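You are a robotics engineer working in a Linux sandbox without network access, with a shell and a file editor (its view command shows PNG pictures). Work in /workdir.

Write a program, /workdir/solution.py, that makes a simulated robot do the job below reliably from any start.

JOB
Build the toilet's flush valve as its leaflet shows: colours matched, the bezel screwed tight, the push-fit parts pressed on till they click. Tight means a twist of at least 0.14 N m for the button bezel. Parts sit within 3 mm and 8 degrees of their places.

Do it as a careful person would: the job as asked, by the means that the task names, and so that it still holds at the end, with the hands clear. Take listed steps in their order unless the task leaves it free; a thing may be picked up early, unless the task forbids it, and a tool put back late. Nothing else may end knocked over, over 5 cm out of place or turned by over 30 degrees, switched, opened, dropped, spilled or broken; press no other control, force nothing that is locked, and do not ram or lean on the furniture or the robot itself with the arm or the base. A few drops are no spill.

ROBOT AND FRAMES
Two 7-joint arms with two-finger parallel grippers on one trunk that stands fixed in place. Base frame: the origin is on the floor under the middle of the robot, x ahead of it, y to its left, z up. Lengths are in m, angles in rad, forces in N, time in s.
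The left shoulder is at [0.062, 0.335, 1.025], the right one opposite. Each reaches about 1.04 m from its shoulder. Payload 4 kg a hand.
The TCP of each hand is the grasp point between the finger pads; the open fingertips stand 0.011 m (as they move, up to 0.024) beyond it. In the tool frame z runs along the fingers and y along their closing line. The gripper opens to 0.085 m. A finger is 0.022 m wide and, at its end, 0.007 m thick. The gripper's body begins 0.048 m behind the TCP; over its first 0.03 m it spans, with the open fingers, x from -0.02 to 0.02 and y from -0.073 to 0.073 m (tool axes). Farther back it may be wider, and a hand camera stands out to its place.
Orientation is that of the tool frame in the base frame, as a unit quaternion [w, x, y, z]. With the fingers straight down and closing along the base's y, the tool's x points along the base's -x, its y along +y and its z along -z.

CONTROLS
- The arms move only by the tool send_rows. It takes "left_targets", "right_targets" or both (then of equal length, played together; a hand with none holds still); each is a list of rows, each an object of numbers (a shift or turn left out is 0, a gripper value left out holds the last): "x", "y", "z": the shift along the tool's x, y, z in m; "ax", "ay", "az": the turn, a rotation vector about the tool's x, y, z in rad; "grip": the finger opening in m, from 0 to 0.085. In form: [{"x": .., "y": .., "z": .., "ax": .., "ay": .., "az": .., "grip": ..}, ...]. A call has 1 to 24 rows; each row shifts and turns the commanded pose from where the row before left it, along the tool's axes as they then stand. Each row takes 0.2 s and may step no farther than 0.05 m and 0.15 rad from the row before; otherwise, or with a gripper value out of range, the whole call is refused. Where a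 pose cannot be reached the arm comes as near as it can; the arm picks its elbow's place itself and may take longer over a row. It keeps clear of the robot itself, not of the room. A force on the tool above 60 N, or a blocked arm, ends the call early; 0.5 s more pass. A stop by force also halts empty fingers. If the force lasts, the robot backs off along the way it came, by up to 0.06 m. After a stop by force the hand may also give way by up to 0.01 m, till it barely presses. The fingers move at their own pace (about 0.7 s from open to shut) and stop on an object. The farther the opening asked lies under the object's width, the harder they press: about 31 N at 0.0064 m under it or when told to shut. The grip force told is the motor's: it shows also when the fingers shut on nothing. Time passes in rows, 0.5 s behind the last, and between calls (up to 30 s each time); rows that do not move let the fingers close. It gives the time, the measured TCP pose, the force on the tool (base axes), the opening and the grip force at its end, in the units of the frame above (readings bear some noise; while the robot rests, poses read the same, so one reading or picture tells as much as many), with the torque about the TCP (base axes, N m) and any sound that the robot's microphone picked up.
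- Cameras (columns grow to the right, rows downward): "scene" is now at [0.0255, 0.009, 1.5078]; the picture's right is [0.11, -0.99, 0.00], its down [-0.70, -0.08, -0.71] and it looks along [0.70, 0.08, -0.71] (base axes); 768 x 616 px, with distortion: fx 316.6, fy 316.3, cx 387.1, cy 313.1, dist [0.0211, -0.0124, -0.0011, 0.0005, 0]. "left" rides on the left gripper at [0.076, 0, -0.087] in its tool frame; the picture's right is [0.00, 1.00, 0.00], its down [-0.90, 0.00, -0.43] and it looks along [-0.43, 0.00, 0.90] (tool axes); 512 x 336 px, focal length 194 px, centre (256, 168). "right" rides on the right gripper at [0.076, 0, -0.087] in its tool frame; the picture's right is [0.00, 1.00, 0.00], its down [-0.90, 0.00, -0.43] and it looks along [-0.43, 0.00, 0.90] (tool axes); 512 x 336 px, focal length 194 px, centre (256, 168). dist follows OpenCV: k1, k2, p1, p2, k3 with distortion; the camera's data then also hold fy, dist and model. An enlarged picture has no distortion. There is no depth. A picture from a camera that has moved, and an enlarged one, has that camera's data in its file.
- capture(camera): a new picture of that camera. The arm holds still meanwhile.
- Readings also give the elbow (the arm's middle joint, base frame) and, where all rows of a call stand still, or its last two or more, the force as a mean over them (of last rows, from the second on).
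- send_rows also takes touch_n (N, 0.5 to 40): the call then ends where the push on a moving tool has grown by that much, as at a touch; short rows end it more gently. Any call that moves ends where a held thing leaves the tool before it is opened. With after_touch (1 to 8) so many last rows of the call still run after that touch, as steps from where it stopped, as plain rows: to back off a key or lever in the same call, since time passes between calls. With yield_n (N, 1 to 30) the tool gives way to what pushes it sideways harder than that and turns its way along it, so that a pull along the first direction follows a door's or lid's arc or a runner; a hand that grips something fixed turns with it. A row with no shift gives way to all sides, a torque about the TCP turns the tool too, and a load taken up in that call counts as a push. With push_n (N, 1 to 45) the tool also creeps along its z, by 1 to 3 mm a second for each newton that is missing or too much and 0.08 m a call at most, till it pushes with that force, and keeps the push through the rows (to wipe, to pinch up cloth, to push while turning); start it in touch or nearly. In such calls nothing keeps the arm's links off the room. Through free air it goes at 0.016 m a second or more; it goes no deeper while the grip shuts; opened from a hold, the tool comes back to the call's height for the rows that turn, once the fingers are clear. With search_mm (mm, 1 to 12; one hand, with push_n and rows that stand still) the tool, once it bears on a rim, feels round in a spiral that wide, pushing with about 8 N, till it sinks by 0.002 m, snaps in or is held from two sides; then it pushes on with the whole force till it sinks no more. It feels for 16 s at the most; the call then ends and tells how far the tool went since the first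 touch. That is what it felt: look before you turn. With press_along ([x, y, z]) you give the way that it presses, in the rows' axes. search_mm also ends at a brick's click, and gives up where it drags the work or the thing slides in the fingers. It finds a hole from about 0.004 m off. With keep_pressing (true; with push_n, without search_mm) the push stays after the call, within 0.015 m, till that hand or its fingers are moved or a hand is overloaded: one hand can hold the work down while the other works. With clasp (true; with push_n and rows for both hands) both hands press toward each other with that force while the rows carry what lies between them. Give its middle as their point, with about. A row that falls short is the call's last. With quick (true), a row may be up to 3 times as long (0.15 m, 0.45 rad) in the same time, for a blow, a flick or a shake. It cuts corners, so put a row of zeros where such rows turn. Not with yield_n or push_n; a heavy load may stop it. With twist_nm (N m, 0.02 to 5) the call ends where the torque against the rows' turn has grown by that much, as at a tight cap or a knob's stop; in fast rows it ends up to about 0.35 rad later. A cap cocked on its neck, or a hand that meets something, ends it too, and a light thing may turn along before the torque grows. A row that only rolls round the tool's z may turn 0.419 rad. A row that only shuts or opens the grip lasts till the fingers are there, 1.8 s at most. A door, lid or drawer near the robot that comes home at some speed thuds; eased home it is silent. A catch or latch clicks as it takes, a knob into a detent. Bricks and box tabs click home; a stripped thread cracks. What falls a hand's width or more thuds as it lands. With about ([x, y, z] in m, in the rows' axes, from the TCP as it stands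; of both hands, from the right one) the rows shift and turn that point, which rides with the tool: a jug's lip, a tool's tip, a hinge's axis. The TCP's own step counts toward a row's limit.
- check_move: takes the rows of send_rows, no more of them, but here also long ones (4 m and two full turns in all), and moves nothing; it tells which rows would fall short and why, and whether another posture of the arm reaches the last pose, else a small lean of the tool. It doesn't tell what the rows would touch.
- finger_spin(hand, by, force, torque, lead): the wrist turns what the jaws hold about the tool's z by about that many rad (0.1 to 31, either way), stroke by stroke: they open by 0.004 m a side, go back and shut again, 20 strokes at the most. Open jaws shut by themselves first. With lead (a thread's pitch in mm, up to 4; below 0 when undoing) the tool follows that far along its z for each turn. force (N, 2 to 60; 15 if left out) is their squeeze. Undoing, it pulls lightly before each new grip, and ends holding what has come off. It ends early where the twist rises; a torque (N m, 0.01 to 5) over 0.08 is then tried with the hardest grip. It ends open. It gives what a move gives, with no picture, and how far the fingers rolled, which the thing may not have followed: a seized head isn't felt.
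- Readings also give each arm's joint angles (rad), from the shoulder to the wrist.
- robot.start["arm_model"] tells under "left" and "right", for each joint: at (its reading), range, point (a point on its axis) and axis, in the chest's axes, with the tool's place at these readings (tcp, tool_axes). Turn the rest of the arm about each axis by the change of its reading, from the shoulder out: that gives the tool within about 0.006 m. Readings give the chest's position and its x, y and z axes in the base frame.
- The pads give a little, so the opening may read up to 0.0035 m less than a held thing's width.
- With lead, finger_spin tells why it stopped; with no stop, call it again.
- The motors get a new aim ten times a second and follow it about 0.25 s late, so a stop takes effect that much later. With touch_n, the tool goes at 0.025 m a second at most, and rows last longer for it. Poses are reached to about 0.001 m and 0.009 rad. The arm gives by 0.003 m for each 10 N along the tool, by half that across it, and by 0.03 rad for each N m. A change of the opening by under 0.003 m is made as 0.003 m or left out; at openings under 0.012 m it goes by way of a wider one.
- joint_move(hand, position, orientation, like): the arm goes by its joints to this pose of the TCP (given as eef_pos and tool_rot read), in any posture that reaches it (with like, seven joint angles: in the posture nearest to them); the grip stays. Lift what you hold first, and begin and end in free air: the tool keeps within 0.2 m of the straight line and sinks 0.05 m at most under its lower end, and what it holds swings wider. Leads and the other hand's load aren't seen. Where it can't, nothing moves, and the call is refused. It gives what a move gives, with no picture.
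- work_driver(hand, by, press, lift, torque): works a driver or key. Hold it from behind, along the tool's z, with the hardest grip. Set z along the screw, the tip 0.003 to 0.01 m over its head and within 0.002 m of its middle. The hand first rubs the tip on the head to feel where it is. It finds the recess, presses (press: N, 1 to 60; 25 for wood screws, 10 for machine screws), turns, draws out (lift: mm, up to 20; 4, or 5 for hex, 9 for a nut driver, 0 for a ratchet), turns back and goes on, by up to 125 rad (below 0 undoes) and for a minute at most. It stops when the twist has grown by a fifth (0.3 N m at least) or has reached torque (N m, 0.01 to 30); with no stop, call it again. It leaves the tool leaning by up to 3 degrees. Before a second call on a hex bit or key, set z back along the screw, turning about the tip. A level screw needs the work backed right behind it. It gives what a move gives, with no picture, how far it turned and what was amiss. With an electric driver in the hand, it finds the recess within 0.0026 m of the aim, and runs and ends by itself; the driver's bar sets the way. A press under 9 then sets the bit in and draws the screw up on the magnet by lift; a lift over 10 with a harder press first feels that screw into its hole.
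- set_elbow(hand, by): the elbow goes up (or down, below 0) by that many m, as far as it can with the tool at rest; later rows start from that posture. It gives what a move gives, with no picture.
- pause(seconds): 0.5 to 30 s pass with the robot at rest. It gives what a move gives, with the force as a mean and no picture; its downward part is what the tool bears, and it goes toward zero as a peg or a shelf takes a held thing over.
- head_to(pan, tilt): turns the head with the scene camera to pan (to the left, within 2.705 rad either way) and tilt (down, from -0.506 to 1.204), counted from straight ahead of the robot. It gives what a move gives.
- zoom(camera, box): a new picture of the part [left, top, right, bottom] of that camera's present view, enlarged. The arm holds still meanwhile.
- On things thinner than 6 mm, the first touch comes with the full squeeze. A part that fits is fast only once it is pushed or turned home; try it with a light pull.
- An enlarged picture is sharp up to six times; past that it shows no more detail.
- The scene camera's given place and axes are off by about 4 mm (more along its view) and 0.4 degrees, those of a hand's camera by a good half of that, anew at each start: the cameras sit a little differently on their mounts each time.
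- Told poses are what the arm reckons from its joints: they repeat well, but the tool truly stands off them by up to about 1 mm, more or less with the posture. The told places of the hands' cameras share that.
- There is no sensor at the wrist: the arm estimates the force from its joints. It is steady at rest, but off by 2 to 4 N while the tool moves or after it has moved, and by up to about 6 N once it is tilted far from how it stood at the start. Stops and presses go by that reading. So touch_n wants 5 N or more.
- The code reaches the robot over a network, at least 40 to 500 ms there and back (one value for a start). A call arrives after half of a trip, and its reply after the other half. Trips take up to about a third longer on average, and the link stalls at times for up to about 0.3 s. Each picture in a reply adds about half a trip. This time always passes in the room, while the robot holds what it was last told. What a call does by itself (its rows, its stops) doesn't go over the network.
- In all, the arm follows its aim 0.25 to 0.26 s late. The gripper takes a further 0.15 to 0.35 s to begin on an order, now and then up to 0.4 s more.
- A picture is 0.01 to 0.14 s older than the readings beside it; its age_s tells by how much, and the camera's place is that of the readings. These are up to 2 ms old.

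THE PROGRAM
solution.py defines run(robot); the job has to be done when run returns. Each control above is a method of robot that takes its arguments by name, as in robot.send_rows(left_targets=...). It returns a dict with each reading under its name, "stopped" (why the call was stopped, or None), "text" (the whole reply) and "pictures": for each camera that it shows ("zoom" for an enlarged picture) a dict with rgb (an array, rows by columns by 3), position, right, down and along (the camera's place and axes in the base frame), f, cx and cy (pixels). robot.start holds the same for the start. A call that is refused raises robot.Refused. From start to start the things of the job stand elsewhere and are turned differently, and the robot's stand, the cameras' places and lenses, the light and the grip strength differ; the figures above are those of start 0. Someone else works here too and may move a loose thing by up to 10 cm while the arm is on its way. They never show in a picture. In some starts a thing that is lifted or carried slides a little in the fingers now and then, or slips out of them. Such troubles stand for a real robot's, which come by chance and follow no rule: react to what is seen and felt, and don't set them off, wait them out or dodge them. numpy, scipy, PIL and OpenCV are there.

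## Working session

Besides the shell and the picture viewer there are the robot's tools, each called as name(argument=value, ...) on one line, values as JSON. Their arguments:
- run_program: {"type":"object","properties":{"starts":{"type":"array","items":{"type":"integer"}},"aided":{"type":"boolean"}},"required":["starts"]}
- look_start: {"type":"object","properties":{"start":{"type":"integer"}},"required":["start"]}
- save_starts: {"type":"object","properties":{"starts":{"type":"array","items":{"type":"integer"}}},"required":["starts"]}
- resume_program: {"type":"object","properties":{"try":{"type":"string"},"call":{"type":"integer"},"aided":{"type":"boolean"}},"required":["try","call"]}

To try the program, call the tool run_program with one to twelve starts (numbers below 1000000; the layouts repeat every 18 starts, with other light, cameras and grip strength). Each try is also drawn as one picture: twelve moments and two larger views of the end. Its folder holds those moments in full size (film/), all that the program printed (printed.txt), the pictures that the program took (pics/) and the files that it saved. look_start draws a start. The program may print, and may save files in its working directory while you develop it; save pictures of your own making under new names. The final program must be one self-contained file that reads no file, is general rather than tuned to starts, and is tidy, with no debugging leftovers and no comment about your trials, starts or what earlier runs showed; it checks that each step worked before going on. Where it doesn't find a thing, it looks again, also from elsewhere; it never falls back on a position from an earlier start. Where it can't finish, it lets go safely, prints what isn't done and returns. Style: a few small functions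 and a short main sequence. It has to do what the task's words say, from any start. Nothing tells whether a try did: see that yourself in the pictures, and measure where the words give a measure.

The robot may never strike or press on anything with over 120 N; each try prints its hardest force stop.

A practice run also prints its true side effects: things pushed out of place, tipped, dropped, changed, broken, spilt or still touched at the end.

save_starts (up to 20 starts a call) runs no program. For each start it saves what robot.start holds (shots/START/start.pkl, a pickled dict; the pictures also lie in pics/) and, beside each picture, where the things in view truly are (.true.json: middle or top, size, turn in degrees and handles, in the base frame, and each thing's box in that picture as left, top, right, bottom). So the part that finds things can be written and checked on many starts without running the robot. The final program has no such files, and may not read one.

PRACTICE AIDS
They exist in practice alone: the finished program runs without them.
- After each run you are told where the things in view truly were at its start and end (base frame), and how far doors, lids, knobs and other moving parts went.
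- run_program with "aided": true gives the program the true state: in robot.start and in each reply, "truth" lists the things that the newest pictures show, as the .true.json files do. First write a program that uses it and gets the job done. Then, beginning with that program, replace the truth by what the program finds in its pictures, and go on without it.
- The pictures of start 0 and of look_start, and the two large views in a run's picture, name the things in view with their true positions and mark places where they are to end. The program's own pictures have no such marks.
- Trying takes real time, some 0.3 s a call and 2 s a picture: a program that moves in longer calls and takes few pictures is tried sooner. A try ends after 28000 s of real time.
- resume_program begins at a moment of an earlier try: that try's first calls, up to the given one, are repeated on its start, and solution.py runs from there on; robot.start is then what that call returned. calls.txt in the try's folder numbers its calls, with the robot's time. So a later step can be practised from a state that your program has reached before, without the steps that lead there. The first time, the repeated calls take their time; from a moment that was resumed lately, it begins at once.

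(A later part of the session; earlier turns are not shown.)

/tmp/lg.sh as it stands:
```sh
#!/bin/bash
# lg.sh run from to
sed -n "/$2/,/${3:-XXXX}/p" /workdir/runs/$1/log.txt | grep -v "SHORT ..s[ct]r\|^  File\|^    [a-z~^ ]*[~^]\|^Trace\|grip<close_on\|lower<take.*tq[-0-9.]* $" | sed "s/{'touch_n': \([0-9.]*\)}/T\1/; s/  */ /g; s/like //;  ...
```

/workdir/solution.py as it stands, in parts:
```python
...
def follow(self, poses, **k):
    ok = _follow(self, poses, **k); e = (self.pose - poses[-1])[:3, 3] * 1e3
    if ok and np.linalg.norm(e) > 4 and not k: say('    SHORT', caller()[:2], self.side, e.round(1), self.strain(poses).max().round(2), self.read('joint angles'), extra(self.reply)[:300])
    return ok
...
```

```bash
cd /workdir; sed -i 's/if ok and np.linalg.norm(e) > 4 and not k/if ok and 400 > np.linalg.norm(e) > 4 and not k/' dev/debug.py; sed -i 's/grep -v "^  File/grep -v "SHORT ..s[ct]r\\|^  File/' /tmp/lg.sh; /tmp/lg.sh 030_start8 "== stop of the green" | grep -v "look_over\|plan\|see_jig" | head -50; echo; /tmp/lg.sh 030_start14 "== head" | head -24
```

```text
== stop of the green float call 661 cpu 159
 pic138 see_load stop 0.40 moved [ 0. -0.1 -0.1] err[ 0.7 0.8 -0.7] tilt 0.6/0
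 pic139 see_load stop 0.60 moved [ 0.3 -0.2 0. ] err[ 1.1 0.1 -0.6] tilt 0.1/1
 pic139 line_up jig 0.62 moved [ 0.4 -0.1 0. ] err[ 0.4 0.2 -0.2] tilt 0.0/0 yaw -86.2/-87.0
 slide_on seated z117.9 aim[-1.32 0.44 0. ] mouth 9
 [685] t1091 lower<slide_on T6.0 z119.1 w15.5 f[ 2.1 -0.2 5.1] 
 in: off [ 0.4 -0.1 1.3]
 [686] t1093 press<put T14 z117.8 w15.5 f[ 1. -0.2 2.2] heard: snap | TOUCH row 6
 pic141 inspect stop 0.75 moved [-0.2 -0.1 0.2] err[ 0.4 0.6 -1. ] tilt 0.2/0
 rise 0.2
== tube call 693 cpu 166
 pic144 see_load tube 0.58 moved [0.6 0.3 0. ] err[ 0.2 0.3 -1.3] tilt 0.7/1
 pic145 see_load tube 0.66 moved [ 0.2 -0.1 -0.1] err[ 0.8 0.5 -0.4] tilt 0.6/0
 pic145 line_up jig 0.66 moved [ 0. 0. -0.] err[ 0.2 -0.1 -0.2] tilt 0.0/0 yaw -87.1/-87.0
 slide_on seated z128.7 aim[-1.17 0.3 0.01] mouth 16
 [716] t1140 lower<slide_on T6.0 z129.9 w28.4 f[ 0.4 -0.2 4.9] 
 in: off [-0.1 0.3 1.2]
 [717] t1142 press<put T14 z128.6 w28.4 f[ 1.3 -0.1 0.2] heard: snap | TOUCH row 8
 pic147 inspect tube 0.67 moved [ 0.1 -0.3 0. ] err[ 0.5 0.3 -1.2] tilt 0.2/0
 rise 0.0
== funnel call 724 cpu 175
 pic150 see_load funnel 0.76 moved [ 0.6 0.9 -0.1] err[ 0.9 0.5 -1. ] tilt 1.1/1
 pic151 see_load funnel 0.77 moved [-0.3 0.2 0.1] err[ 0.7 1.5 -0.6] tilt 0.4/0
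 pic151 line_up tube 0.69 moved [-0. 0.8 -0. ] err[ 0.4 1. -1.2] tilt 0.0/0
 slide_on seated z159.2 aim[ 0.4 0.44 -0.01] mouth 10
 [748] t1195 lower<slide_on T6.0 z158.7 w42.0 f[-0.2 -1.7 1.7] 
 in: off [ 0.1 -0.1 -0.5]
 [749] t1197 press<put T14 z158.5 w42.0 f[-0.3 -1.3 0. ] TOUCH row 8
 pic153 inspect funnel 0.20 moved [-0.5 0.5 6.8] err[ 4.9 -4. 7.1] tilt 0.5/0
 TROUBLE 756 ['inspect', 'inspect', 'do'] it is not on the jig
 stock err[ 1.1 -0.5 -0.2] tilt 0.0/0 yaw -87.6/-87.0 ['funnel MISSING']
== funnel call 821 cpu 226
 pic192 inspect funnel 0.70 moved [ 0.3 -0.5 0.6] err[0.4 0.7 0.8] tilt 0.1/0
 rise 0.6
 stock err[-0.1 0.3 -0.2] tilt 0.0/0 yaw -86.9/-87.0 []
== funnel call 888 cpu 255
 pic194 inspect funnel 0.69 moved [ 0.2 -0.5 0.5] err[0.5 0.9 0.8] tilt 0.1/0
 rise 0.5
 [897] t1450 lower<press_on_top T6.0 z176.4 w32.3 f[ 0.9 -0.4 3.1] TOUCH row 8
 [898] t1452 press<press_on_top T19.599999999999998 z175.6 w28.4 f[ 0.8 -0.1 2.8] heard: snap | TOUCH row 11
 pic196 inspect funnel 0.82 moved [-0.3 -1. -0.8] err[-0. 0.2 0.4] tilt 0.2/0
 rise -0.8

== head call 207 cpu 90
 plan 2.8 left aim[ 1.32 0.6 -0. ] flaw 1.2 w0.057 
 pic48 look_over head 0.75 moved [ 0.8 -0.9 0. ] err[ 2.3 -2.1 -0.3] tilt 0.0/0 yaw -95.7/-96.0
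 plan 2.8 left aim[ 1.3 0.6 -0. ] flaw 1.8 w0.057 
 pic49 look_over head 0.75 moved [ 0.1 -0.1 0. ] err[ 2.4 -2.2 -0.3] tilt 0.0/0 yaw -95.7/-96.0
 pic50 see_load head 0.60 moved [ 0.2 -1.5 -0. ] err[ 0.1 -1.3 0.7] tilt 0.6/0 yaw 132.1/132.0
 pic50 see_jig jig 0.46 moved [ 0.8 -1.2 0. ] err[ 0.5 -2.3 0.1] tilt 0.0/0 yaw 126.6/127.0
 pic51 see_load head 0.59 moved [-0.2 0. 0.1] err[ 0.7 -1.6 0.5] tilt 0.3/1 yaw 132.5/132.0
 pic51 line_up cage 0.49 moved [-0. -0.3 0. ] err[ 0.5 -2.6 -0.3] tilt 0.0/0
 slide_on seated z156.9 aim[-0.99 0.59 -0. ] mouth 8
 [232] t439 lower<slide_on T6.0 z164.0 w58.0 f[-0.2 0.1 -0.7] TOUCH row 4
 [233] t446 feel<slide_on z159.6 w58.0 f[-1.3 0.7 1.1] the left tool went since the first touch: [-0.0027, 0.0009, 0.0002] | stopped in row 4 (left hand): it sank and bea
 [235] t448 lower<slide_on T6.0 z163.6 w58.0 f[-1.2 0.8 -0.3] TOUCH row 4
 TROUBLE 235 ['slide_on', 'slide_on', 'put'] it does not enter
 TROUBLE 236 ['best_spin', 'set_down', 'put_back'] it sits badly in the fingers
 TROUBLE 237 ['best_spin', 'set_down', 'put_back'] it sits badly in the fingers
 TROUBLE 238 ['best_spin', 'set_down', 'put_back'] it sits badly in the fingers
 TROUBLE 239 ['best_spin', 'set_down', 'put_back'] it sits badly in the fingers
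 TROUBLE 240 ['best_spin', 'set_down', 'put_back'] it sits badly in the fingers
 TROUBLE 240 ['persist', 'run', 'run'] too many tries
 try: _run(Counting(robot))
 persist(bench, bench.todo[0])
 raise Trouble("too many tries")
<run_path>.Trouble: too many tries
```

```bash
cd /workdir; /tmp/lg.sh 030_start1 "== cage" | head -12; echo; /tmp/lg.sh 030_start3 "== blue rod" X 330 | head -9;  /tmp/lg.sh 030_start3 "== bezel" "== blue rod" | grep -v look_over | tail -9
```

```text
== cage call 161 cpu 76
 plan 0.1 left aim[-0.52 0.15 0. ] flaw 0.0 w0.057 
 pic40 look_over cage 0.63 moved [-0.1 -0.3 0. ] err[ 0.3 -2.1 -0.1] tilt 0.0/0
 plan 0.1 left aim[-0.52 0.15 0. ] flaw 0.0 w0.057 
 pic41 look_over cage 0.02 moved [-2.5 -6.4 0. ] err[34.8 75.5 -0.1] tilt 0.0/0
 TROUBLE 169 ['look_over', 'take', 'fetch'] it is not where it was seen
 TROUBLE 231 ['find_standing', 'find_jig_again', 'look_again'] the jig and the trays are not all to be seen
 TROUBLE 293 ['find_standing', 'find_jig_again', 'look_again'] the jig and the trays are not all to be seen
 TROUBLE 355 ['find_standing', 'find_jig_again', 'look_again'] the jig and the trays are not all to be seen
 TROUBLE 417 ['find_standing', 'find_jig_again', 'look_again'] the jig and the trays are not all to be seen
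 TROUBLE 479 ['find_standing', 'find_jig_again', 'look_again'] the jig and the trays are not all to be seen
 TROUBLE 479 ['persist', 'run', 'run'] too many tries

== blue rod call 447 cpu 111
 plan 0.1 right aim[ 1.4 0.3 -0. ] flaw 0.0 w0.012 
 SHORT ['cross', 'travel'] right [-37.9 64.5 217.4] 0.92 [-3.067 -0.67 -2.073 0.71 -0.955 2.054 1.758] right hand out of reach, approached as far as the arm can: row 11 (row 11: joint 1, 6 at its end (1 is at the shoulder); short by 0.011 m and 0.017 rad)
 TROUBLE 448 ['cross', 'travel', 'look_over'] the right arm did not get there: out of reach
 pic113 see_jig jig 0.57 moved [ 0.1 -0.6 -0. ] err[-0.6 -1.8 -0.1] tilt 0.0/0 yaw -87.6/-87.0
 pic114 inspect blue rod 0.08 moved [-0.1 -0.1 3.5] err[ 18.7 370.3 126.9] tilt 0.2/0
 TROUBLE 515 ['inspect', 'inspect', 'look_again'] it is not on the jig
 stock err[-0.6 -1.8 -0.1] tilt 0.0/0 yaw -87.6/-87.0 []
== blue rod call 515 cpu 147
 turn 11 offset 5.9 true [-142.0, -82.0, -87.0] f[ 3. -2. 3.]
 turn 11 offset 5.8 true [-153.0, -82.0, -87.0] f[ 3. -1. 5.]
 turn 11 offset 4.6 true [-164.0, -83.0, -87.0] f[ 3. -1. 4.]
 turn 10 offset 1.7 true [-173.0, -86.0, -87.0] f[-2. -0. 3.]
 turn 7 offset -3.7 true [-179.0, -92.0, -87.0] f[-4. 0. 3.]
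 pic93 see_jig jig 0.49 moved [ 0. -1. -0.] err[-0.5 -2. -0.1] tilt 0.0/0 yaw -87.7/-87.0
 pic94 inspect bezel 0.49 moved [-0.4 0.5 0.6] err[ 0.4 -1.1 0. ] tilt 0.1/0
 rise 0.6
== blue rod call 447 cpu 111
```

```bash
cd /workdir; wc -l dev/p/*.py dev/*.py; cat dev/p/00_head.py dev/p/10_shapes.py dev/p/15_tables.py
```

```text
    80 dev/p/00_head.py
   165 dev/p/10_shapes.py
    96 dev/p/15_tables.py
   218 dev/p/20_views.py
   105 dev/p/25_survey.py
    36 dev/p/27_find.py
    61 dev/p/30_hand.py
   185 dev/p/40_arm.py
   105 dev/p/50_terrain.py
   152 dev/p/60_bench.py
   329 dev/p/70_steps.py
    54 dev/base0.py
    66 dev/base1.py
    20 dev/cases.py
    23 dev/collect.py
    19 dev/collect2.py
    20 dev/collect3.py
    15 dev/collect4.py
   128 dev/debug.py
     5 dev/ed.py
    48 dev/exp1.py
    51 dev/lib.py
    40 dev/meas.py
    18 dev/mk.py
    12 dev/mont.py
    10 dev/showp.py
  2061 total
"""Builds the toilet's flush valve on its jig, in the order of the leaflet.

Every part is a turned shape. It is found by matching its edges in the hand cameras' pictures,
taken with a grip that is planned clear of its surroundings, lined up on the jig by eye, pressed
home by force and then looked at again. Lengths are in m, except in the shape tables (mm).
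"""
import itertools
import re
from contextlib import suppress
from dataclasses import dataclass
from functools import cache, cached_property, lru_cache
from operator import itemgetter

import cv2
import numpy as np
from scipy.spatial.transform import Rotation

MM = 0.001
MM_AND_DEGREES = np.repeat([MM, np.pi / 180], 3)
UP = np.array([0.0, 0.0, 1.0])
PLAY = 6 * MM  # how much wider than a part the fingers open
first = itemgetter(0)


class Trouble(Exception):
    """A step did not go as it should."""


# ------------------------------------------------------------------------------------ geometry

def frame(place=(0, 0, 0), axes=np.eye(3)):
    pose = np.eye(4)
    pose[:3, :3], pose[:3, 3] = axes, place
    return pose


def turn(vector):
    return Rotation.from_rotvec(vector).as_matrix()


def carry(pose, points):
    return np.asarray(points) @ pose[:3, :3].T + pose[:3, 3]


def local(pose, points):
    return (np.asarray(points) - pose[:3, 3]) @ pose[:3, :3]


def shifted(pose, by):
    return frame(pose[:3, 3] + by, pose[:3, :3])


def raised(poses, by):
    return poses + np.multiply.outer(by, np.outer([0, 0, 1, 0], [0, 0, 0, 1]))


def unit(vectors):
    return vectors / (np.linalg.norm(vectors, axis=-1, keepdims=True) + 1e-12)


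def wrap(angle):
    return (angle + np.pi) % (2 * np.pi) - np.pi


def heading(vector):
    return np.arctan2(vector[..., 1], vector[..., 0])


def tilt(pose):
    return np.arccos(np.clip(pose[2, 2], -1, 1))


def aim(yaw, lean, roll=0.0):
    """Tool axes: fingers down, camera side toward yaw, then leant so that the camera side rises."""
    return turn([0, 0, yaw]) @ turn([roll, 0, 0]) @ turn([0, -lean, 0]) @ np.diag([1.0, -1, -1])


def aim_angles(axes):
    yaw, roll, pitch = Rotation.from_matrix(axes @ np.diag([1.0, -1, -1])).as_euler("ZXY")
    return np.array([yaw, -pitch, roll])


# -------------------------------------------------------------------------------------- shapes

def ring(radius, height, angles):
    return np.stack(np.broadcast_arrays(radius * np.cos(angles), radius * np.sin(angles), height), -1)


def round_angles(radius, gap, least=12):
    return np.linspace(0, 2 * np.pi, max(least, int(2 * np.pi * radius / gap)), endpoint=False)


class Turned:
    """A body of revolution; its profile runs anticlockwise in (radius, height)."""

    def __init__(self, colour, profile, at=(0, 0, 0)):
        self.colour = colour
        self.start = np.reshape(profile, (-1, 2)) * MM
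        self.run = np.roll(self.start, -1, 0) - self.start
        self.normal = unit(self.run[:, ::-1] * [1, -1])
        self.at, self.skin = np.array(at) * MM, cache(self.skin)

    def placed(self, pose):
        """The shape as it stands on an upright thing at that pose."""
        return Turned(self.colour, self.start / MM, carry(pose, self.at) / MM)

    def edges(self, eye):
        """Points on its rims and silhouettes, with the edge's direction and the way out."""
        eye, found = eye - self.at, []
        for (r, z), run, normal, before in zip(self.start, self.run, self.normal, np.roll(self.normal, 1, 0)):
            if r > 0 and normal @ before < 0.95:
                angles = round_angles(r, min(3.5 * MM, 0.02 * np.linalg.norm(eye - z * UP)), 20)
                found.append((ring(r, z, angles), ring(1, 0, angles + np.pi / 2),
                              ring(*unit(normal + before), angles)))
            if normal[0] > 0.3 and run[1] > 3 * MM:
                swing = (r + normal[1] / normal[0] * (z - eye[2])) / (np.hypot(*eye[:2]) + 1e-9)
                count = int(run[1] / (3 * MM))
                share = (np.arange(count) + 0.5) / count
                for side in (-1, 1) if abs(swing) < 1 else ():
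                    angles = np.full(count, heading(eye) + side * np.arccos(swing))
                    found.append((ring(r + share * run[0], z + share * run[1], angles),
                                  ring(*unit(run), angles), ring(*normal, angles)))
        points, along, out = map(np.concatenate, zip(*found))
        return points + self.at, along, out

    def skin(self, gap):
        """Points all over its surface, with the way out."""
        found = []
        for start, run, normal in zip(self.start, self.run, self.normal):
            count = int(np.linalg.norm(run) / gap) + 1
            for r, z in start + np.outer(np.arange(count) + 0.5, run) / count:
                if r > 0:
                    angles = round_angles(r, gap, 6)
                    found.append((ring(r, z, angles), ring(*normal, angles)))
        points, out = map(np.concatenate, zip(*found))
        return points + self.at, out

    def hides(self, points, eye):
        x, y, z = (points - self.at).T[:, :, None]
        ray = (eye - points).T[:, :, None]
        (r, height), (widen, rise) = self.start.T, self.run.T
        t0, t1 = (height - z) / (ray[2] + 1e-9), rise / (ray[2] + 1e-9)
        x, y = x + t0 * ray[0], y + t0 * ray[1]
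        a = t1 ** 2 * (ray[0] ** 2 + ray[1] ** 2) - widen ** 2 + 1e-18
        b = t1 * (x * ray[0] + y * ray[1]) - r * widen
        square = b * b - a * (x * x + y * y - r * r)
        share = (-b + np.sqrt(np.abs(square)) * np.array([-1, 1])[:, None, None]) / a
        return ((square > 0) & (share >= 0) & (share <= 1) & (t0 + share * t1 > 0)).any((0, 2))


class Block:
    """A box between two corners. It hides things and is in the way, but gives no edges to match."""

    def __init__(self, colour, low, high):
        self.colour, self.low, self.high = colour, np.array(low) * MM, np.array(high) * MM
        self.skin = cache(self.skin)

    def edges(self, eye):
        return np.zeros((3, 0, 3))

    def skin(self, gap):
        ticks = (np.linspace(low, high, int((high - low) / gap) + 2) for low, high in zip(self.low, self.high))
        points = np.reshape(np.meshgrid(*ticks), (3, -1)).T
        out = 1.0 * (points == self.high) - (points == self.low)
        return points[out.any(1)], unit(out[out.any(1)])

    def holds(self, points):
        return ((points > self.low) & (points < self.high)).all(-1)

    def hides(self, points, eye):
        ray = eye - points + 1e-12
        one, other = (self.low - points) / ray, (self.high - points) / ray
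        enter, leave = np.minimum(one, other).max(1), np.maximum(one, other).min(1)
        return (enter < leave) & (leave > 0) & (enter < 0.9)


class Rim(Block):
    """A thin wall that gives the edges of its top."""

    def edges(self, eye):
        points, out = self.skin(8 * MM)
        keep = (out[:, 2] > 0) & (np.count_nonzero(out, axis=1) == 2)
        return points[keep], unit(np.cross(UP, out[keep])), out[keep]


@dataclass
class Thing:
    """Shapes at a pose."""
    shapes: list
    pose: np.ndarray

    def at(self, pose):
        return Thing(self.shapes, pose)

    @cached_property
    def middle(self):
        return self.cloud(8 * MM).mean(0)

    def moved(self, move, about):
        """The thing after a shift and a turn that are given in the frame about."""
        return self.at(about @ frame(move[:3], turn(move[3:])) @ np.linalg.inv(about) @ self.pose)

    def flipped(self):
        """The same thing, end over end."""
        length = local(self.pose, self.cloud())[:, 2].max()
        return self.at(self.pose @ frame(UP * length, turn([0, np.pi, 0])))

    def apart(self, other):
        """How far this thing's middle or ends lie from the other's."""
        return np.linalg.norm(self.cloud(20 * MM) - other.cloud(20 * MM), axis=1).max()

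    def hides(self, points, eye):
        points, eye = local(self.pose, points), local(self.pose, eye)
        return np.any([shape.hides(points, eye) for shape in self.shapes], 0)

    def shows(self, points, out, eye, screens):
        points = points + 0.3 * MM * out
        return ~np.any([thing.hides(points, eye) for thing in (self, *screens)], 0)

    def edges(self, eye, screens=()):
        found = [shape.edges(local(self.pose, eye)) for shape in self.shapes]
        points, along, out = (np.concatenate(each) @ self.pose[:3, :3].T for each in zip(*found))
        points += self.pose[:3, 3]
        seen = self.shows(points, out, eye, screens)
        return points[seen], along[seen]

    def patches(self, eye, gap, screens=()):
        """Visible surface points that face the eye, by colour."""
        found = {}
        for shape in self.shapes:
            if shape.colour:
                points, out = shape.skin(gap)
                points, out = carry(self.pose, points), out @ self.pose[:3, :3].T
                facing = np.sum(out * unit(eye - points), 1) > 0.35
                points, out = points[facing], out[facing]
                found.setdefault(shape.colour, []).append(points[self.shows(points, out, eye, screens)])
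        return {colour: np.concatenate(each) for colour, each in found.items() if sum(map(len, each))}

    def outlines(self, margin):
        """For each shape, points round it at that margin."""
        skins = (shape.skin(6 * MM) for shape in self.shapes)
        return [carry(self.pose, points + margin * out) for points, out in skins]

    def cloud(self, gap=4 * MM):
        return carry(self.pose, np.concatenate([shape.skin(gap)[0] for shape in self.shapes]))


def dot(colour, inner, outer, at):
    return Turned(colour, [inner, 0, outer, 0, outer, 0.01, inner, 0.01], at)


def tray(colour, *pegs):
    """A tray with pegs, each as (x, y, radius, top)."""
    return [Block(colour, (-96, -126, 0), (96, 126, 4)),
            *(Rim(None, (x, -130, 0), (x + 3.5, 130, 13.5)) for x in (-100, 96.5)),
            *(Rim(None, (-100, y, 0), (100, y + 3.5, 13.5)) for y in (-130, 126.5)),
            *(Turned(None, [0, 4, r, 4, r, top, 0, top], (x, y, 0)) for x, y, r, top in pegs)]


def guide_rod(colour, y):
    return Turned(colour, [0, 30, 2.8, 30, 2.85, 88, 2.3, 88, 2.2, 96.7, 0, 97], (-70, y, 0))


def push_rod(colour):
    return [Turned(colour, [0, 0, 2, 0, 2.8, 0.8, 2.8, 28, 6, 28, 6, 38.8, 4.8, 40, 0, 40])]


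def button(colour, r, mark):
    return [Turned(None, [0, 12, 6.3, 12, 6.3, 0, r, 0, r, 19, r - 1, 20, 0, 20]), dot(colour, 0, mark, (0, 0, 20))]


def float_body(colour, h):
    return [Turned(colour, [3.8, 1.2, 5, 0, 16, 0, 18, 2, 18, h - 2, 16, h, 5, h, 3.8, h - 1.2])]


JIG = [Turned("white", [0, 14, 40.3, 14, 40.3, 21.4, 36, 23, 36.1, 30.2, 25, 30.2, 25, 36.4, 22.8, 36.5, 23.1, 30,
                        5.1, 30, 5.1, 78.5, 3, 80, 0, 80]),
       Turned("white", [7.7, 14, 18, 14, 18, 29.7, 11, 30.2, 11, 45.4, 7.7, 46], (80, 0, 0)),
       guide_rod("blue", 28), guide_rod("green", -28),
       Block("white", (-88, -46, 14), (-52, 46, 30)), Block("white", (-52, -12, 14), (64, 12, 26)),
       Block("tan", (-115, -70, 0), (115, 70, 14))]
TRAYS = [tray("blue", (50, -85, 10.5, 24), (-50, -85, 12, 13)),
         tray("grey", (60, 90, 7.5, 22), (55, -30, 6.5, 28), (55, -90, 6.5, 28))]
SHAPES = {
    "washer": [Turned("red", [5.7, 1, 6.5, 0, 21.5, 0, 21.6, 4.4, 20.8, 5, 6.4, 5, 5.6, 4])],
    "piston": [Turned("grey", [5.7, 0, 21, 0, 21, 3, 12.05, 3, 12.05, 81, 11, 82, 5.6, 82])],
    "cage": [Turned("white", [25.3, 1.5, 26.5, 0, 29.1, 0, 29.1, 100, 26.5, 100, 25.5, 98.5])],
    "head": [Turned("black", [0, 0, 24.4, 0, 25, 1, 25, 8, 28.5, 8, 28.5, 20, 24.5, 20, 24.5, 33, 23.5, 34, 0, 34]),
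             dot("blue", 4.5, 8.55, (-10.7, 0, 34)), dot("green", 4.5, 8.55, (13.3, 0, 34))],
    "bezel": [Turned(None, [25, 0, 29.05, 0, 29.05, 16.8, 27.55, 18, 25.35, 18, 24.8, 17.4])],
    "blue rod": push_rod("blue"), "green rod": push_rod("green"),
    "large button": button("blue", 12.5, 5.6), "small button": button("green", 9, 4.1),
    "blue float": float_body("blue", 44), "green float": float_body("green", 30),
    "stop": [Turned("orange", [0, 9, 2.6, 9, 2.6, 0, 8, 0, 8, 12, 7.3, 13, 0, 13])],
    "tube": [Turned("white", [11.3, 1.2, 12.4, 0, 14.6, 0, 14.6, 95, 12.4, 95, 11.3, 93.8])],
    "funnel": [Turned("yellow", [8, 0, 11, 0, 11, 10, 15, 10, 21, 25, 21, 36, 18.4, 36, 18.4, 25, 8, 13])],
}
CAGE_WINDOWS = [Turned(None, [28.6, -0.3, 29.1, 0, 28.6, 0.3], (0, 0, edge)) for edge in (12, 37.5)]
GRIPS = {  # bands to hold a part by, the best first: bottom, top, width
    "washer": [(0, 5, 42)], "piston": [(30, 82, 23.4)], "cage": [(40, 100, 57)], "head": [(8, 20, 57)],
    "bezel": [(0, 18, 57)], "blue rod": [(28, 39, 12), (12, 28, 5.6)], "green rod": [(28, 39, 12), (12, 28, 5.6)],
    "large button": [(0, 19, 25)], "small button": [(0, 19, 18)], "blue float": [(2, 42, 36)],
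    "green float": [(2, 28, 36)], "stop": [(0, 12, 16)], "tube": [(0, 95, 28)], "funnel": [(25, 36, 42)],
}
EITHER_WAY_UP = {"washer", "blue float", "green float", "tube"}


@dataclass(frozen=True)
class Step:
    """A step of the leaflet (mm, N). The part meets what it goes onto at mouth over its seat."""
    part: str
    onto: str
    seat: tuple
    mouth: float
    slides: float = 0    # from this far over its seat it slides home by itself
    click: float = 0     # the most that a push fit is pressed with
    fingers: float = 0   # how far apart the fingers press on its top

    @property
    def name(self):
        return self.part if self.part != "stop" else f"stop of the {'blue' if self.seat[1] > 0 else 'green'} float"


STEPS = [Step("washer", "jig", (0, 0, 30), 50, slides=20, fingers=24),
         Step("piston", "jig", (0, 0, 35), 45, slides=10, fingers=10),
         Step("cage", "jig", (0, 0, 30), 6.5, click=40, fingers=46),
         Step("head", "cage", (0, 0, 92), 8, click=36),
         Step("bezel", "head", (0, 0, 20), 14, fingers=46),
         Step("blue rod", "head", (-10.7, 0, 6), 28, slides=20),
         Step("green rod", "head", (13.3, 0, 6), 28, slides=20),
         Step("large button", "blue rod", (0, 0, 28), 12, click=18),
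         Step("small button", "green rod", (0, 0, 28), 12, click=18),
         Step("blue float", "jig", (-70, 28, 30), 67, slides=50, fingers=18),
         Step("green float", "jig", (-70, -28, 30), 67, slides=50, fingers=18),
         Step("stop", "jig", (-70, 28, 88), 9, click=25),
         Step("stop", "jig", (-70, -28, 88), 9, click=25),
         Step("tube", "jig", (80, 0, 30), 16, click=32, fingers=20),
         Step("funnel", "tube", (0, 0, 85), 10, click=28, fingers=33)]
PITCH, THREAD = 2 * MM, 6 * MM  # of the bezel
HEAD_LEAD = np.radians(6)       # the head goes on this far anticlockwise; the tight bezel takes it back
HEAD_LIMIT = np.radians(7)      # how far the head may end off its heading
```

```bash
cd /workdir; cat dev/p/20_views.py dev/p/25_survey.py
```

```text
# ------------------------------------------------------------------------------------ pictures

HUES = {"red": (2, 14, 0.5), "orange": (24, 10, 0.7), "tan": (34, 9, 0.35), "yellow": (45, 10, 0.65),
        "green": (118, 40, 0.27), "blue": (225, 20, 0.35)}


def ramp(value, low, high):
    return np.clip((value - low) / (high - low), 0, 1)


def disc(radius):
    return cv2.getStructuringElement(cv2.MORPH_ELLIPSE, (int(2 * radius + 1),) * 2)


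def grain(slopes):
    """Each pixel's edge as a complex number: twice its normal's angle, of length 1 on a clear edge."""
    strength = cv2.dilate(np.sum(np.abs(slopes) ** 2, -1), np.ones((3, 3)))
    return (np.sum(slopes ** 2, -1) / (strength + 0.015 ** 2)).astype(np.complex64)[..., None].view(np.float32)


def grain_weights(directions):
    """Factors that make the grain of edges along these directions real and positive."""
    return -np.exp(-2j * heading(directions)).astype(np.complex64)


class View:
    """A hand camera's picture. Its mount is the camera's offset from its told place."""

    def __init__(self, picture, mount, hand):
        axes = Rotation.from_matrix(np.transpose([picture[k] for k in ("right", "down", "along")]))
        self.told, self.mount, self.hand = frame(picture["position"], axes.as_matrix()), mount, hand
        self.lens = np.array([[picture["f"], 0, picture["cx"] - 0.5], [0, picture["f"], picture["cy"] - 0.5],
                              [0, 0, 1]])
        rgb = cv2.GaussianBlur(picture["rgb"].astype(np.float32) / 255, (0, 0), 0.7)
        self.image, self.size = np.sqrt(rgb + 0.01), np.array(rgb.shape[1::-1])

    @property
    def pose(self):
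        return self.told @ self.mount

    @property
    def eye(self):
        return self.pose[:3, 3]

    def pixels(self, points):
        points = local(self.pose, points) @ self.lens.T
        return (points[..., :2] / np.maximum(points[..., 2:], 1e-3)).astype(np.float32)

    def holds(self, points, margin=3):
        pixels = self.pixels(points)
        return ((pixels > margin) & (pixels < self.size - margin)).all(-1)

    def sample(self, image, points):
        return cv2.remap(image, self.pixels(points), None, cv2.INTER_LINEAR, borderMode=cv2.BORDER_REPLICATE)

    def slopes(self):
        return [cv2.Sobel(self.image, cv2.CV_32F, *way, scale=0.125) for way in ((1, 0), (0, 1))]

    @cached_property
    def grain(self):
        across, down = self.slopes()
        return grain(across + 1j * down)

    def level_grain(self):
        """The grain as it lies on a level plane, in the base's axes."""
        across, down = self.slopes()
        u, v = np.meshgrid(*((np.arange(n) - c) / self.lens[0, 0] for n, c in zip(self.size, self.lens[:2, 2])))
        right, below, ahead = self.pose[0, :3] + 1j * self.pose[1, :3]
        return grain(across * (right - u * ahead)[..., None] + down * (below - v * ahead)[..., None])

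    def clear(self, screens):
        """1 where neither the hand nor one of the screens is in the picture."""
        mask = np.ones(self.size[::-1], np.float32)
        for thing in (self.hand, *screens):
            for points in thing.outlines(4 * MM):
                if local(self.pose, points)[:, 2].min() > 0.01:
                    cv2.fillConvexPoly(mask, cv2.convexHull(self.pixels(points).astype(int)), 0)
        return mask

    def colour(self, name, points=None):
        """How much each pixel, or each of these points, looks like that colour, from 0 to 1."""
        shades = self.image if points is None else self.sample(self.image, points[None])
        hue, saturation, value = cv2.split(cv2.cvtColor(shades ** 2, cv2.COLOR_RGB2HSV))
        if name == "black":
            return ramp(value, 0.6, 0.35) * ramp(saturation * value, 0.16, 0.08)
        if name in ("white", "grey"):
            return ramp(saturation, 0.45, 0.3) * ramp(value, *((0.15, 0.4) if name == "white" else (0.05, 0.15)))
        middle, width, least = HUES[name]
        off = np.abs((hue - middle + 180) % 360 - 180)
        return ramp(off, width * 1.3, width * 0.7) * ramp(saturation, least - 0.1, least + 0.05)

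    def ways(self, points, along):
        return grain_weights(self.pixels(points + MM * along) - self.pixels(points))

    def support(self, thing, moves, about, blur, screens):
        """How well the picture's edges agree with the thing's, for each of many small moves of it."""
        points, along = thing.edges(self.eye, (self.hand, *screens))
        keep = np.flatnonzero(self.holds(points))
        if not len(keep):
            return np.zeros(len(moves))
        points, along = (each[keep[::len(keep) // 250 + 1]] for each in (points, along))
        blur = max(blur * self.lens[0, 0] / local(self.pose, points)[:, 2].mean(), 0.3)
        moved = carry(about, local(about, points) @ turn(-moves[:, 3:]) + moves[:, None, :3])
        found = self.sample(cv2.GaussianBlur(self.grain, (0, 0), blur), moved).view(np.complex64)[..., 0]
        return (found @ self.ways(points, along)).real

    def match(self, thing, reach, screens=()):
        """For each visible edge point: the way across the edge, how far off the picture has it, how clearly."""
        points, along = thing.edges(self.eye, (self.hand, *screens))
        across = np.cross(along, unit(points - self.eye))
        keep = self.holds(points) & (np.linalg.norm(across, axis=1) > 0.15)
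        points, across = points[keep], unit(across[keep])
        if not len(points):
            return points, across, np.zeros(0), np.zeros(0)
        pixel = local(self.pose, points)[:, 2] / self.lens[0, 0]
        along = np.cross(across, unit(points - self.eye))
        width = max(reach / pixel.mean(), 1.2)
        steps = np.arange(-np.ceil(2 * width) - 3, np.ceil(2 * width) + 4) / 2
        lines = points[:, None] + steps[:, None] * (across * pixel[:, None])[:, None]
        shades = sum(self.sample(self.image, lines + (k * along * pixel[:, None])[:, None]) for k in (-2, 0, 2)) / 3
        slope = np.linalg.norm(shades[:, 2:] - shades[:, :-2], axis=2)
        left, peak, right = slope[:, :-2], slope[:, 1:-1], slope[:, 2:]
        offsets = steps[2:-2] + np.clip((right - left) / (4 * (2 * peak - left - right) + 1e-9), -0.25, 0.25)
        clear = ((peak >= left) & (peak >= right)) * peak ** 2 / (peak ** 2 + 0.02 ** 2)
        found = self.sample(self.grain, lines[:, 2:-2]).view(np.complex64)[..., 0]
        clear *= np.exp(-(offsets / width) ** 2) * ramp(np.cos(np.angle(found * self.ways(points, along)[:, None])), 0, 0.9)
        best = np.arange(len(points)), clear.argmax(1)
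        return points, across, offsets[best] * pixel, clear[best]


def search(guess, views, spans, about, screens=()):
    """Tries shifts (mm) and turns (degrees) of a thing up to spans; gives the one that agrees best."""
    cloud, moved = local(about, guess.cloud(8 * MM)), np.zeros(6)
    scale = np.array([1, 1, 1, *(np.linalg.norm(np.cross(cloud, axis), axis=1).max() for axis in np.eye(3))])
    spans = np.array(spans) * MM_AND_DEGREES * scale + 1e-9
    while spans.max() > 0.7 * MM:
        step = max(spans.max() / 12, 0.3 * MM)
        while np.prod(2 * (spans // step) + 1) > 2500:
            step *= 1.1
        moves = step * np.array(list(itertools.product(*(np.arange(-n, n + 1) for n in spans // step))))
        thing, pivot = guess.moved(moved, about), about @ frame(moved[:3])
        scores = sum(view.support(thing, moves / scale, pivot, step / 2, screens) for view in views)
        moved += moves[np.argmax(scores * (1 - 0.1 * np.sum((moves / spans) ** 2, 1)))] / scale
        spans = np.minimum(spans, min(2.2 * step, 0.6 * spans.max()))
    return moved


def locate(guess, views, spans, screens=(), about=None):
    """Searches a thing in the views, then fits it to its edges. Its apparent size is trusted to a percent or so."""
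    about = frame(guess.middle) if about is None else about
    moved, slack = search(guess, views, spans, about, screens), np.array(spans) * MM_AND_DEGREES / 3 + 1e-6
    for reach in np.array([1, 0.7, 0.5, 0.4, 0.3]) * MM:
        thing = guess.moved(moved, about)
        points, across, offsets, clear = map(np.concatenate, zip(*(v.match(thing, reach, screens) for v in views)))
        lever, way = local(about, points) - moved[:3], across @ about[:3, :3]
        size = 0.012 * np.sum((points - thing.middle) * across, 1)
        rows = np.column_stack([np.hstack([way, np.cross(lever, way)]) * slack, size])
        moved += slack * robust_step(rows, offsets, clear, reach, np.append(moved / slack, 0))[:6]
    return guess.moved(moved, about)


def calibrate(guess, views):
    """Fits a standing thing and, with it, the mount of the one camera that took the views."""
    slack = np.tile(MM_AND_DEGREES, 2) * [5, 5, 5, 0.05, 0.05, 3, 3, 3, 3, 0.35, 0.35, 0.35]
    moved, thing, about = np.zeros(12), guess, frame(guess.middle)
    for span, reach in (12, 2), (6, 1.3), (0, 1), (0, 0.7), (0, 0.5), (0, 0.4):
        found = []
        for view in views:
            seen, axes = thing.moved(search(thing, [view], [span, span, 0, 0, 0, span / 2], about), about), view.pose[:3, :3]
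            points, across, offsets, clear = view.match(seen, reach * MM)
            offsets += np.sum(across * (points - carry(thing.pose, local(seen.pose, points))), 1)
            rows = np.hstack([across, np.cross(points - thing.middle, across),
                              -across @ axes, -np.cross(points - view.eye, across) @ axes])
            found.append((rows * slack, offsets, clear))
        moved += slack * robust_step(*map(np.concatenate, zip(*found)), reach * MM, moved / slack)
        thing, views[0].mount[:] = guess.moved(moved[:6], about), frame(moved[6:9], turn(moved[9:]))
    return thing


def robust_step(rows, offsets, clear, reach, moved):
    """Least squares that discounts stray matches and holds each unknown near zero."""
    step = np.zeros(rows.shape[1])
    for _ in range(3):
        weights = clear / (reach ** 2 + (2 * (offsets - rows @ step)) ** 2)
        step = np.linalg.solve((rows.T * weights) @ rows + np.eye(len(step)), (rows.T * weights) @ offsets - moved)
    return step


def edge_likeness(thing, views, screens=()):
    """How well the views bear out a thing's edges of every direction, from 0 to 1."""
    clear, ways = [], []
    for view in views:
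        points, across, _, found = view.match(thing, 0.4 * MM, screens)
        clear.extend(found)
        ways.extend(view.ways(points, across))
    weights = np.maximum(np.outer(np.exp(2j * np.pi * np.arange(6) / 6), ways).real, 0) ** 2
    shares = weights @ clear / (weights.sum(1) + 1)
    return (shares.mean() + shares.min()) / 2


def likeness(thing, views, screens=()):
    """How well the views bear out a thing's edges and colours, from 0 to 1."""
    colours = {}
    for view in views:
        for name, points in thing.patches(view.eye, 4 * MM, (view.hand, *screens)).items():
            points = points[view.holds(points)]
            if len(points):
                colours.setdefault(name, []).extend(view.colour(name, points)[0])
    shares = [ramp(np.mean(each), -0.1, 0.5) for each in colours.values()]
    return edge_likeness(thing, views, screens) * min([1, *shares])


def best_fit(guesses, view, spans, screens=(), about=None):
    """Fits a thing from each guess, the likeliest guess first. Gives the best fit's edge likeness, and that fit."""
    fits = [locate(guess, [view], spans, screens, about) for guess in guesses]
    return max(((edge_likeness(fit, [view], screens) * (0.9 if k else 1), fit) for k, fit in enumerate(fits)), key=first)


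# -------------------------------------------------------------------------------------- survey

class Survey:
    """Views laid over each other on level planes, where an edge adds up only at its true height."""
    CELL, RISE, LOW, SHAPE = 1.5 * MM, 3 * MM, np.array([0.36, -0.66]), (350, 890)

    def __init__(self, views, screens=()):
        self.views, self.masks = views, [view.clear(screens) for view in views]

    @lru_cache(3)
    def layer(self, name):
        if name == "edges":
            return [cv2.GaussianBlur(view.level_grain(), (0, 0), 0.8) * 1.5 * mask[..., None]
                    for view, mask in zip(self.views, self.masks)]
        return [mask * view.colour(name) for view, mask in zip(self.views, self.masks)]

    def overlay(self, images, height):
        """The sum of one image for each view, on the plane at that height."""
        grid = np.array([[0, self.CELL, self.LOW[0]], [self.CELL, 0, self.LOW[1]], [0, 0, height], [0, 0, 1]])
        return sum(cv2.warpPerspective(image, view.lens @ np.linalg.inv(view.pose)[:3] @ grid, self.SHAPE[::-1],
                                       flags=cv2.INTER_LINEAR | cv2.WARP_INVERSE_MAP)
                   for view, image in zip(self.views, images)).ravel()

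    @lru_cache(24)
    def cover(self, level):
        return np.float16(self.overlay(self.masks, level * self.RISE) + 1)

    @lru_cache(120)
    def plane(self, name, level):
        """The mean of a layer on a level, in hundredths: a row of one or two channels for each cell."""
        total = self.overlay(self.layer(name), level * self.RISE).reshape(np.prod(self.SHAPE), -1)
        return np.int8(np.clip(100 * total / self.cover(level)[:, None], -127, 127))

    def counter(self):
        """Roughly the counter's height: a little under the plane on which the most edges add up."""
        levels = np.arange(0.7 // self.RISE, 0.96 // self.RISE, 2)
        sharpness = np.array([np.sum(np.hypot(*self.plane("edges", level).T / 100) ** 4) for level in levels])
        return np.average(levels, weights=(sharpness / sharpness.max()) ** 8) * self.RISE - 6 * MM

    def foreign(self, things, floor):
        """Spots on the counter that lack the colour which it has round these things."""
        around = np.concatenate([points[::9] for thing in things for points in thing.outlines(15 * MM)])
        around[:, 2], odd = floor, []
        for view, mask in zip(self.views, self.masks):
            tint, seen = unit(view.image), view.holds(around) & (view.sample(mask, around[None])[0] > 0.5)
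            usual = np.median(view.sample(tint, around[None])[0, seen], 0) if seen.any() else tint
            odd.append(mask * ramp(np.linalg.norm(tint - usual, axis=2), 0.06, 0.12))
        solid = np.uint8(self.overlay(odd, floor) > 0.65 * self.overlay(self.masks, floor) + 0.3)
        return self.places(np.flatnonzero(cv2.morphologyEx(solid.reshape(self.SHAPE), cv2.MORPH_OPEN, disc(2))))

    def gather(self, name, points, weights, cells):
        """The mean of a layer at these points, for the points moved to each of the cells."""
        pick = slice(None, None, len(points) // (60 if name == "edges" else 12) + 1)
        steps = np.rint(points[pick] / [self.CELL, self.CELL, self.RISE]).astype(int)
        return sum(np.float32(self.plane(name, level).take(cells + i * self.SHAPE[1] + j, 0, mode="wrap")).dot(weight)
                   for (i, j, level), weight in zip(steps, weights[pick])) / (100 * len(steps))

    def places(self, cells):
        i, j = np.divmod(cells, self.SHAPE[1])
        return np.stack([self.LOW[0] + i * self.CELL, self.LOW[1] + j * self.CELL, 0 * i], -1)

    def cells(self, taken):
        """The cells that no round shape of these things covers."""
        free = np.ones(self.SHAPE, np.uint8)
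        for thing in taken:
            for shape, points in zip(thing.shapes, thing.outlines(0)):
                if isinstance(shape, Turned):
                    outline = np.rint((points[:, 1::-1] - self.LOW[::-1]) / self.CELL).astype(int)
                    cv2.fillConvexPoly(free, cv2.convexHull(outline), 0)
        return np.flatnonzero(free)

    def sightings(self, thing, cells):
        """The two likeliest places, with scores, for a thing that is posed over the base's origin."""
        eye, scores = 9 * UP, np.ones(len(cells), np.float32)
        for name, points in sorted(thing.patches(eye, 4 * MM).items(), key=lambda item: len(item[1])):
            share = self.gather(name, points, np.ones((len(points), 1), np.float32), cells)
            cells, scores = cells[share > 0.2], (scores * np.minimum(share + 0.4, 1))[share > 0.2]
        points, along = thing.edges(eye)
        weights = grain_weights(along).conj()[:, None].view(np.float32)
        scores, places = scores * self.gather("edges", points, weights, cells), self.places(cells)
        for _ in range(2 if len(cells) else 0):
            best = scores.argmax()
            yield scores[best], thing.at(shifted(thing.pose, places[best]))
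            scores[np.linalg.norm(places - places[best], axis=1) < 12 * MM] = -1

    def best_views(self, thing, count=6):
        cloud = thing.cloud(8 * MM)
        views = [view for view in self.views if view.holds(cloud).mean() > 0.7]
        return sorted(views, key=lambda view: np.linalg.norm(view.eye - cloud.mean(0)))[:count]

    def find(self, guesses, spans, taken=()):
        """The best sighting of any of the guesses, fitted to the views, and its likeness."""
        cells, tried, found = self.cells(taken), [], [(0, None)]
        sightings = [sighting for guess in guesses for sighting in self.sightings(guess, cells)]
        for _, thing in sorted(sightings, key=lambda sighting: -sighting[0]):
            alike = [other for other in tried if np.linalg.norm(other.middle - thing.middle) < 15 * MM]
            if len(tried) < 7 and len(alike) < 3 and all(thing.apart(other) > 8 * MM for other in alike):
                views = self.best_views(thing)
                if len(views) > 1:
                    tried.append(thing)
                    thing = locate(thing, views, spans, taken)
                    found.append((likeness(thing, views, taken), thing))
        return max(found, key=first)
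```

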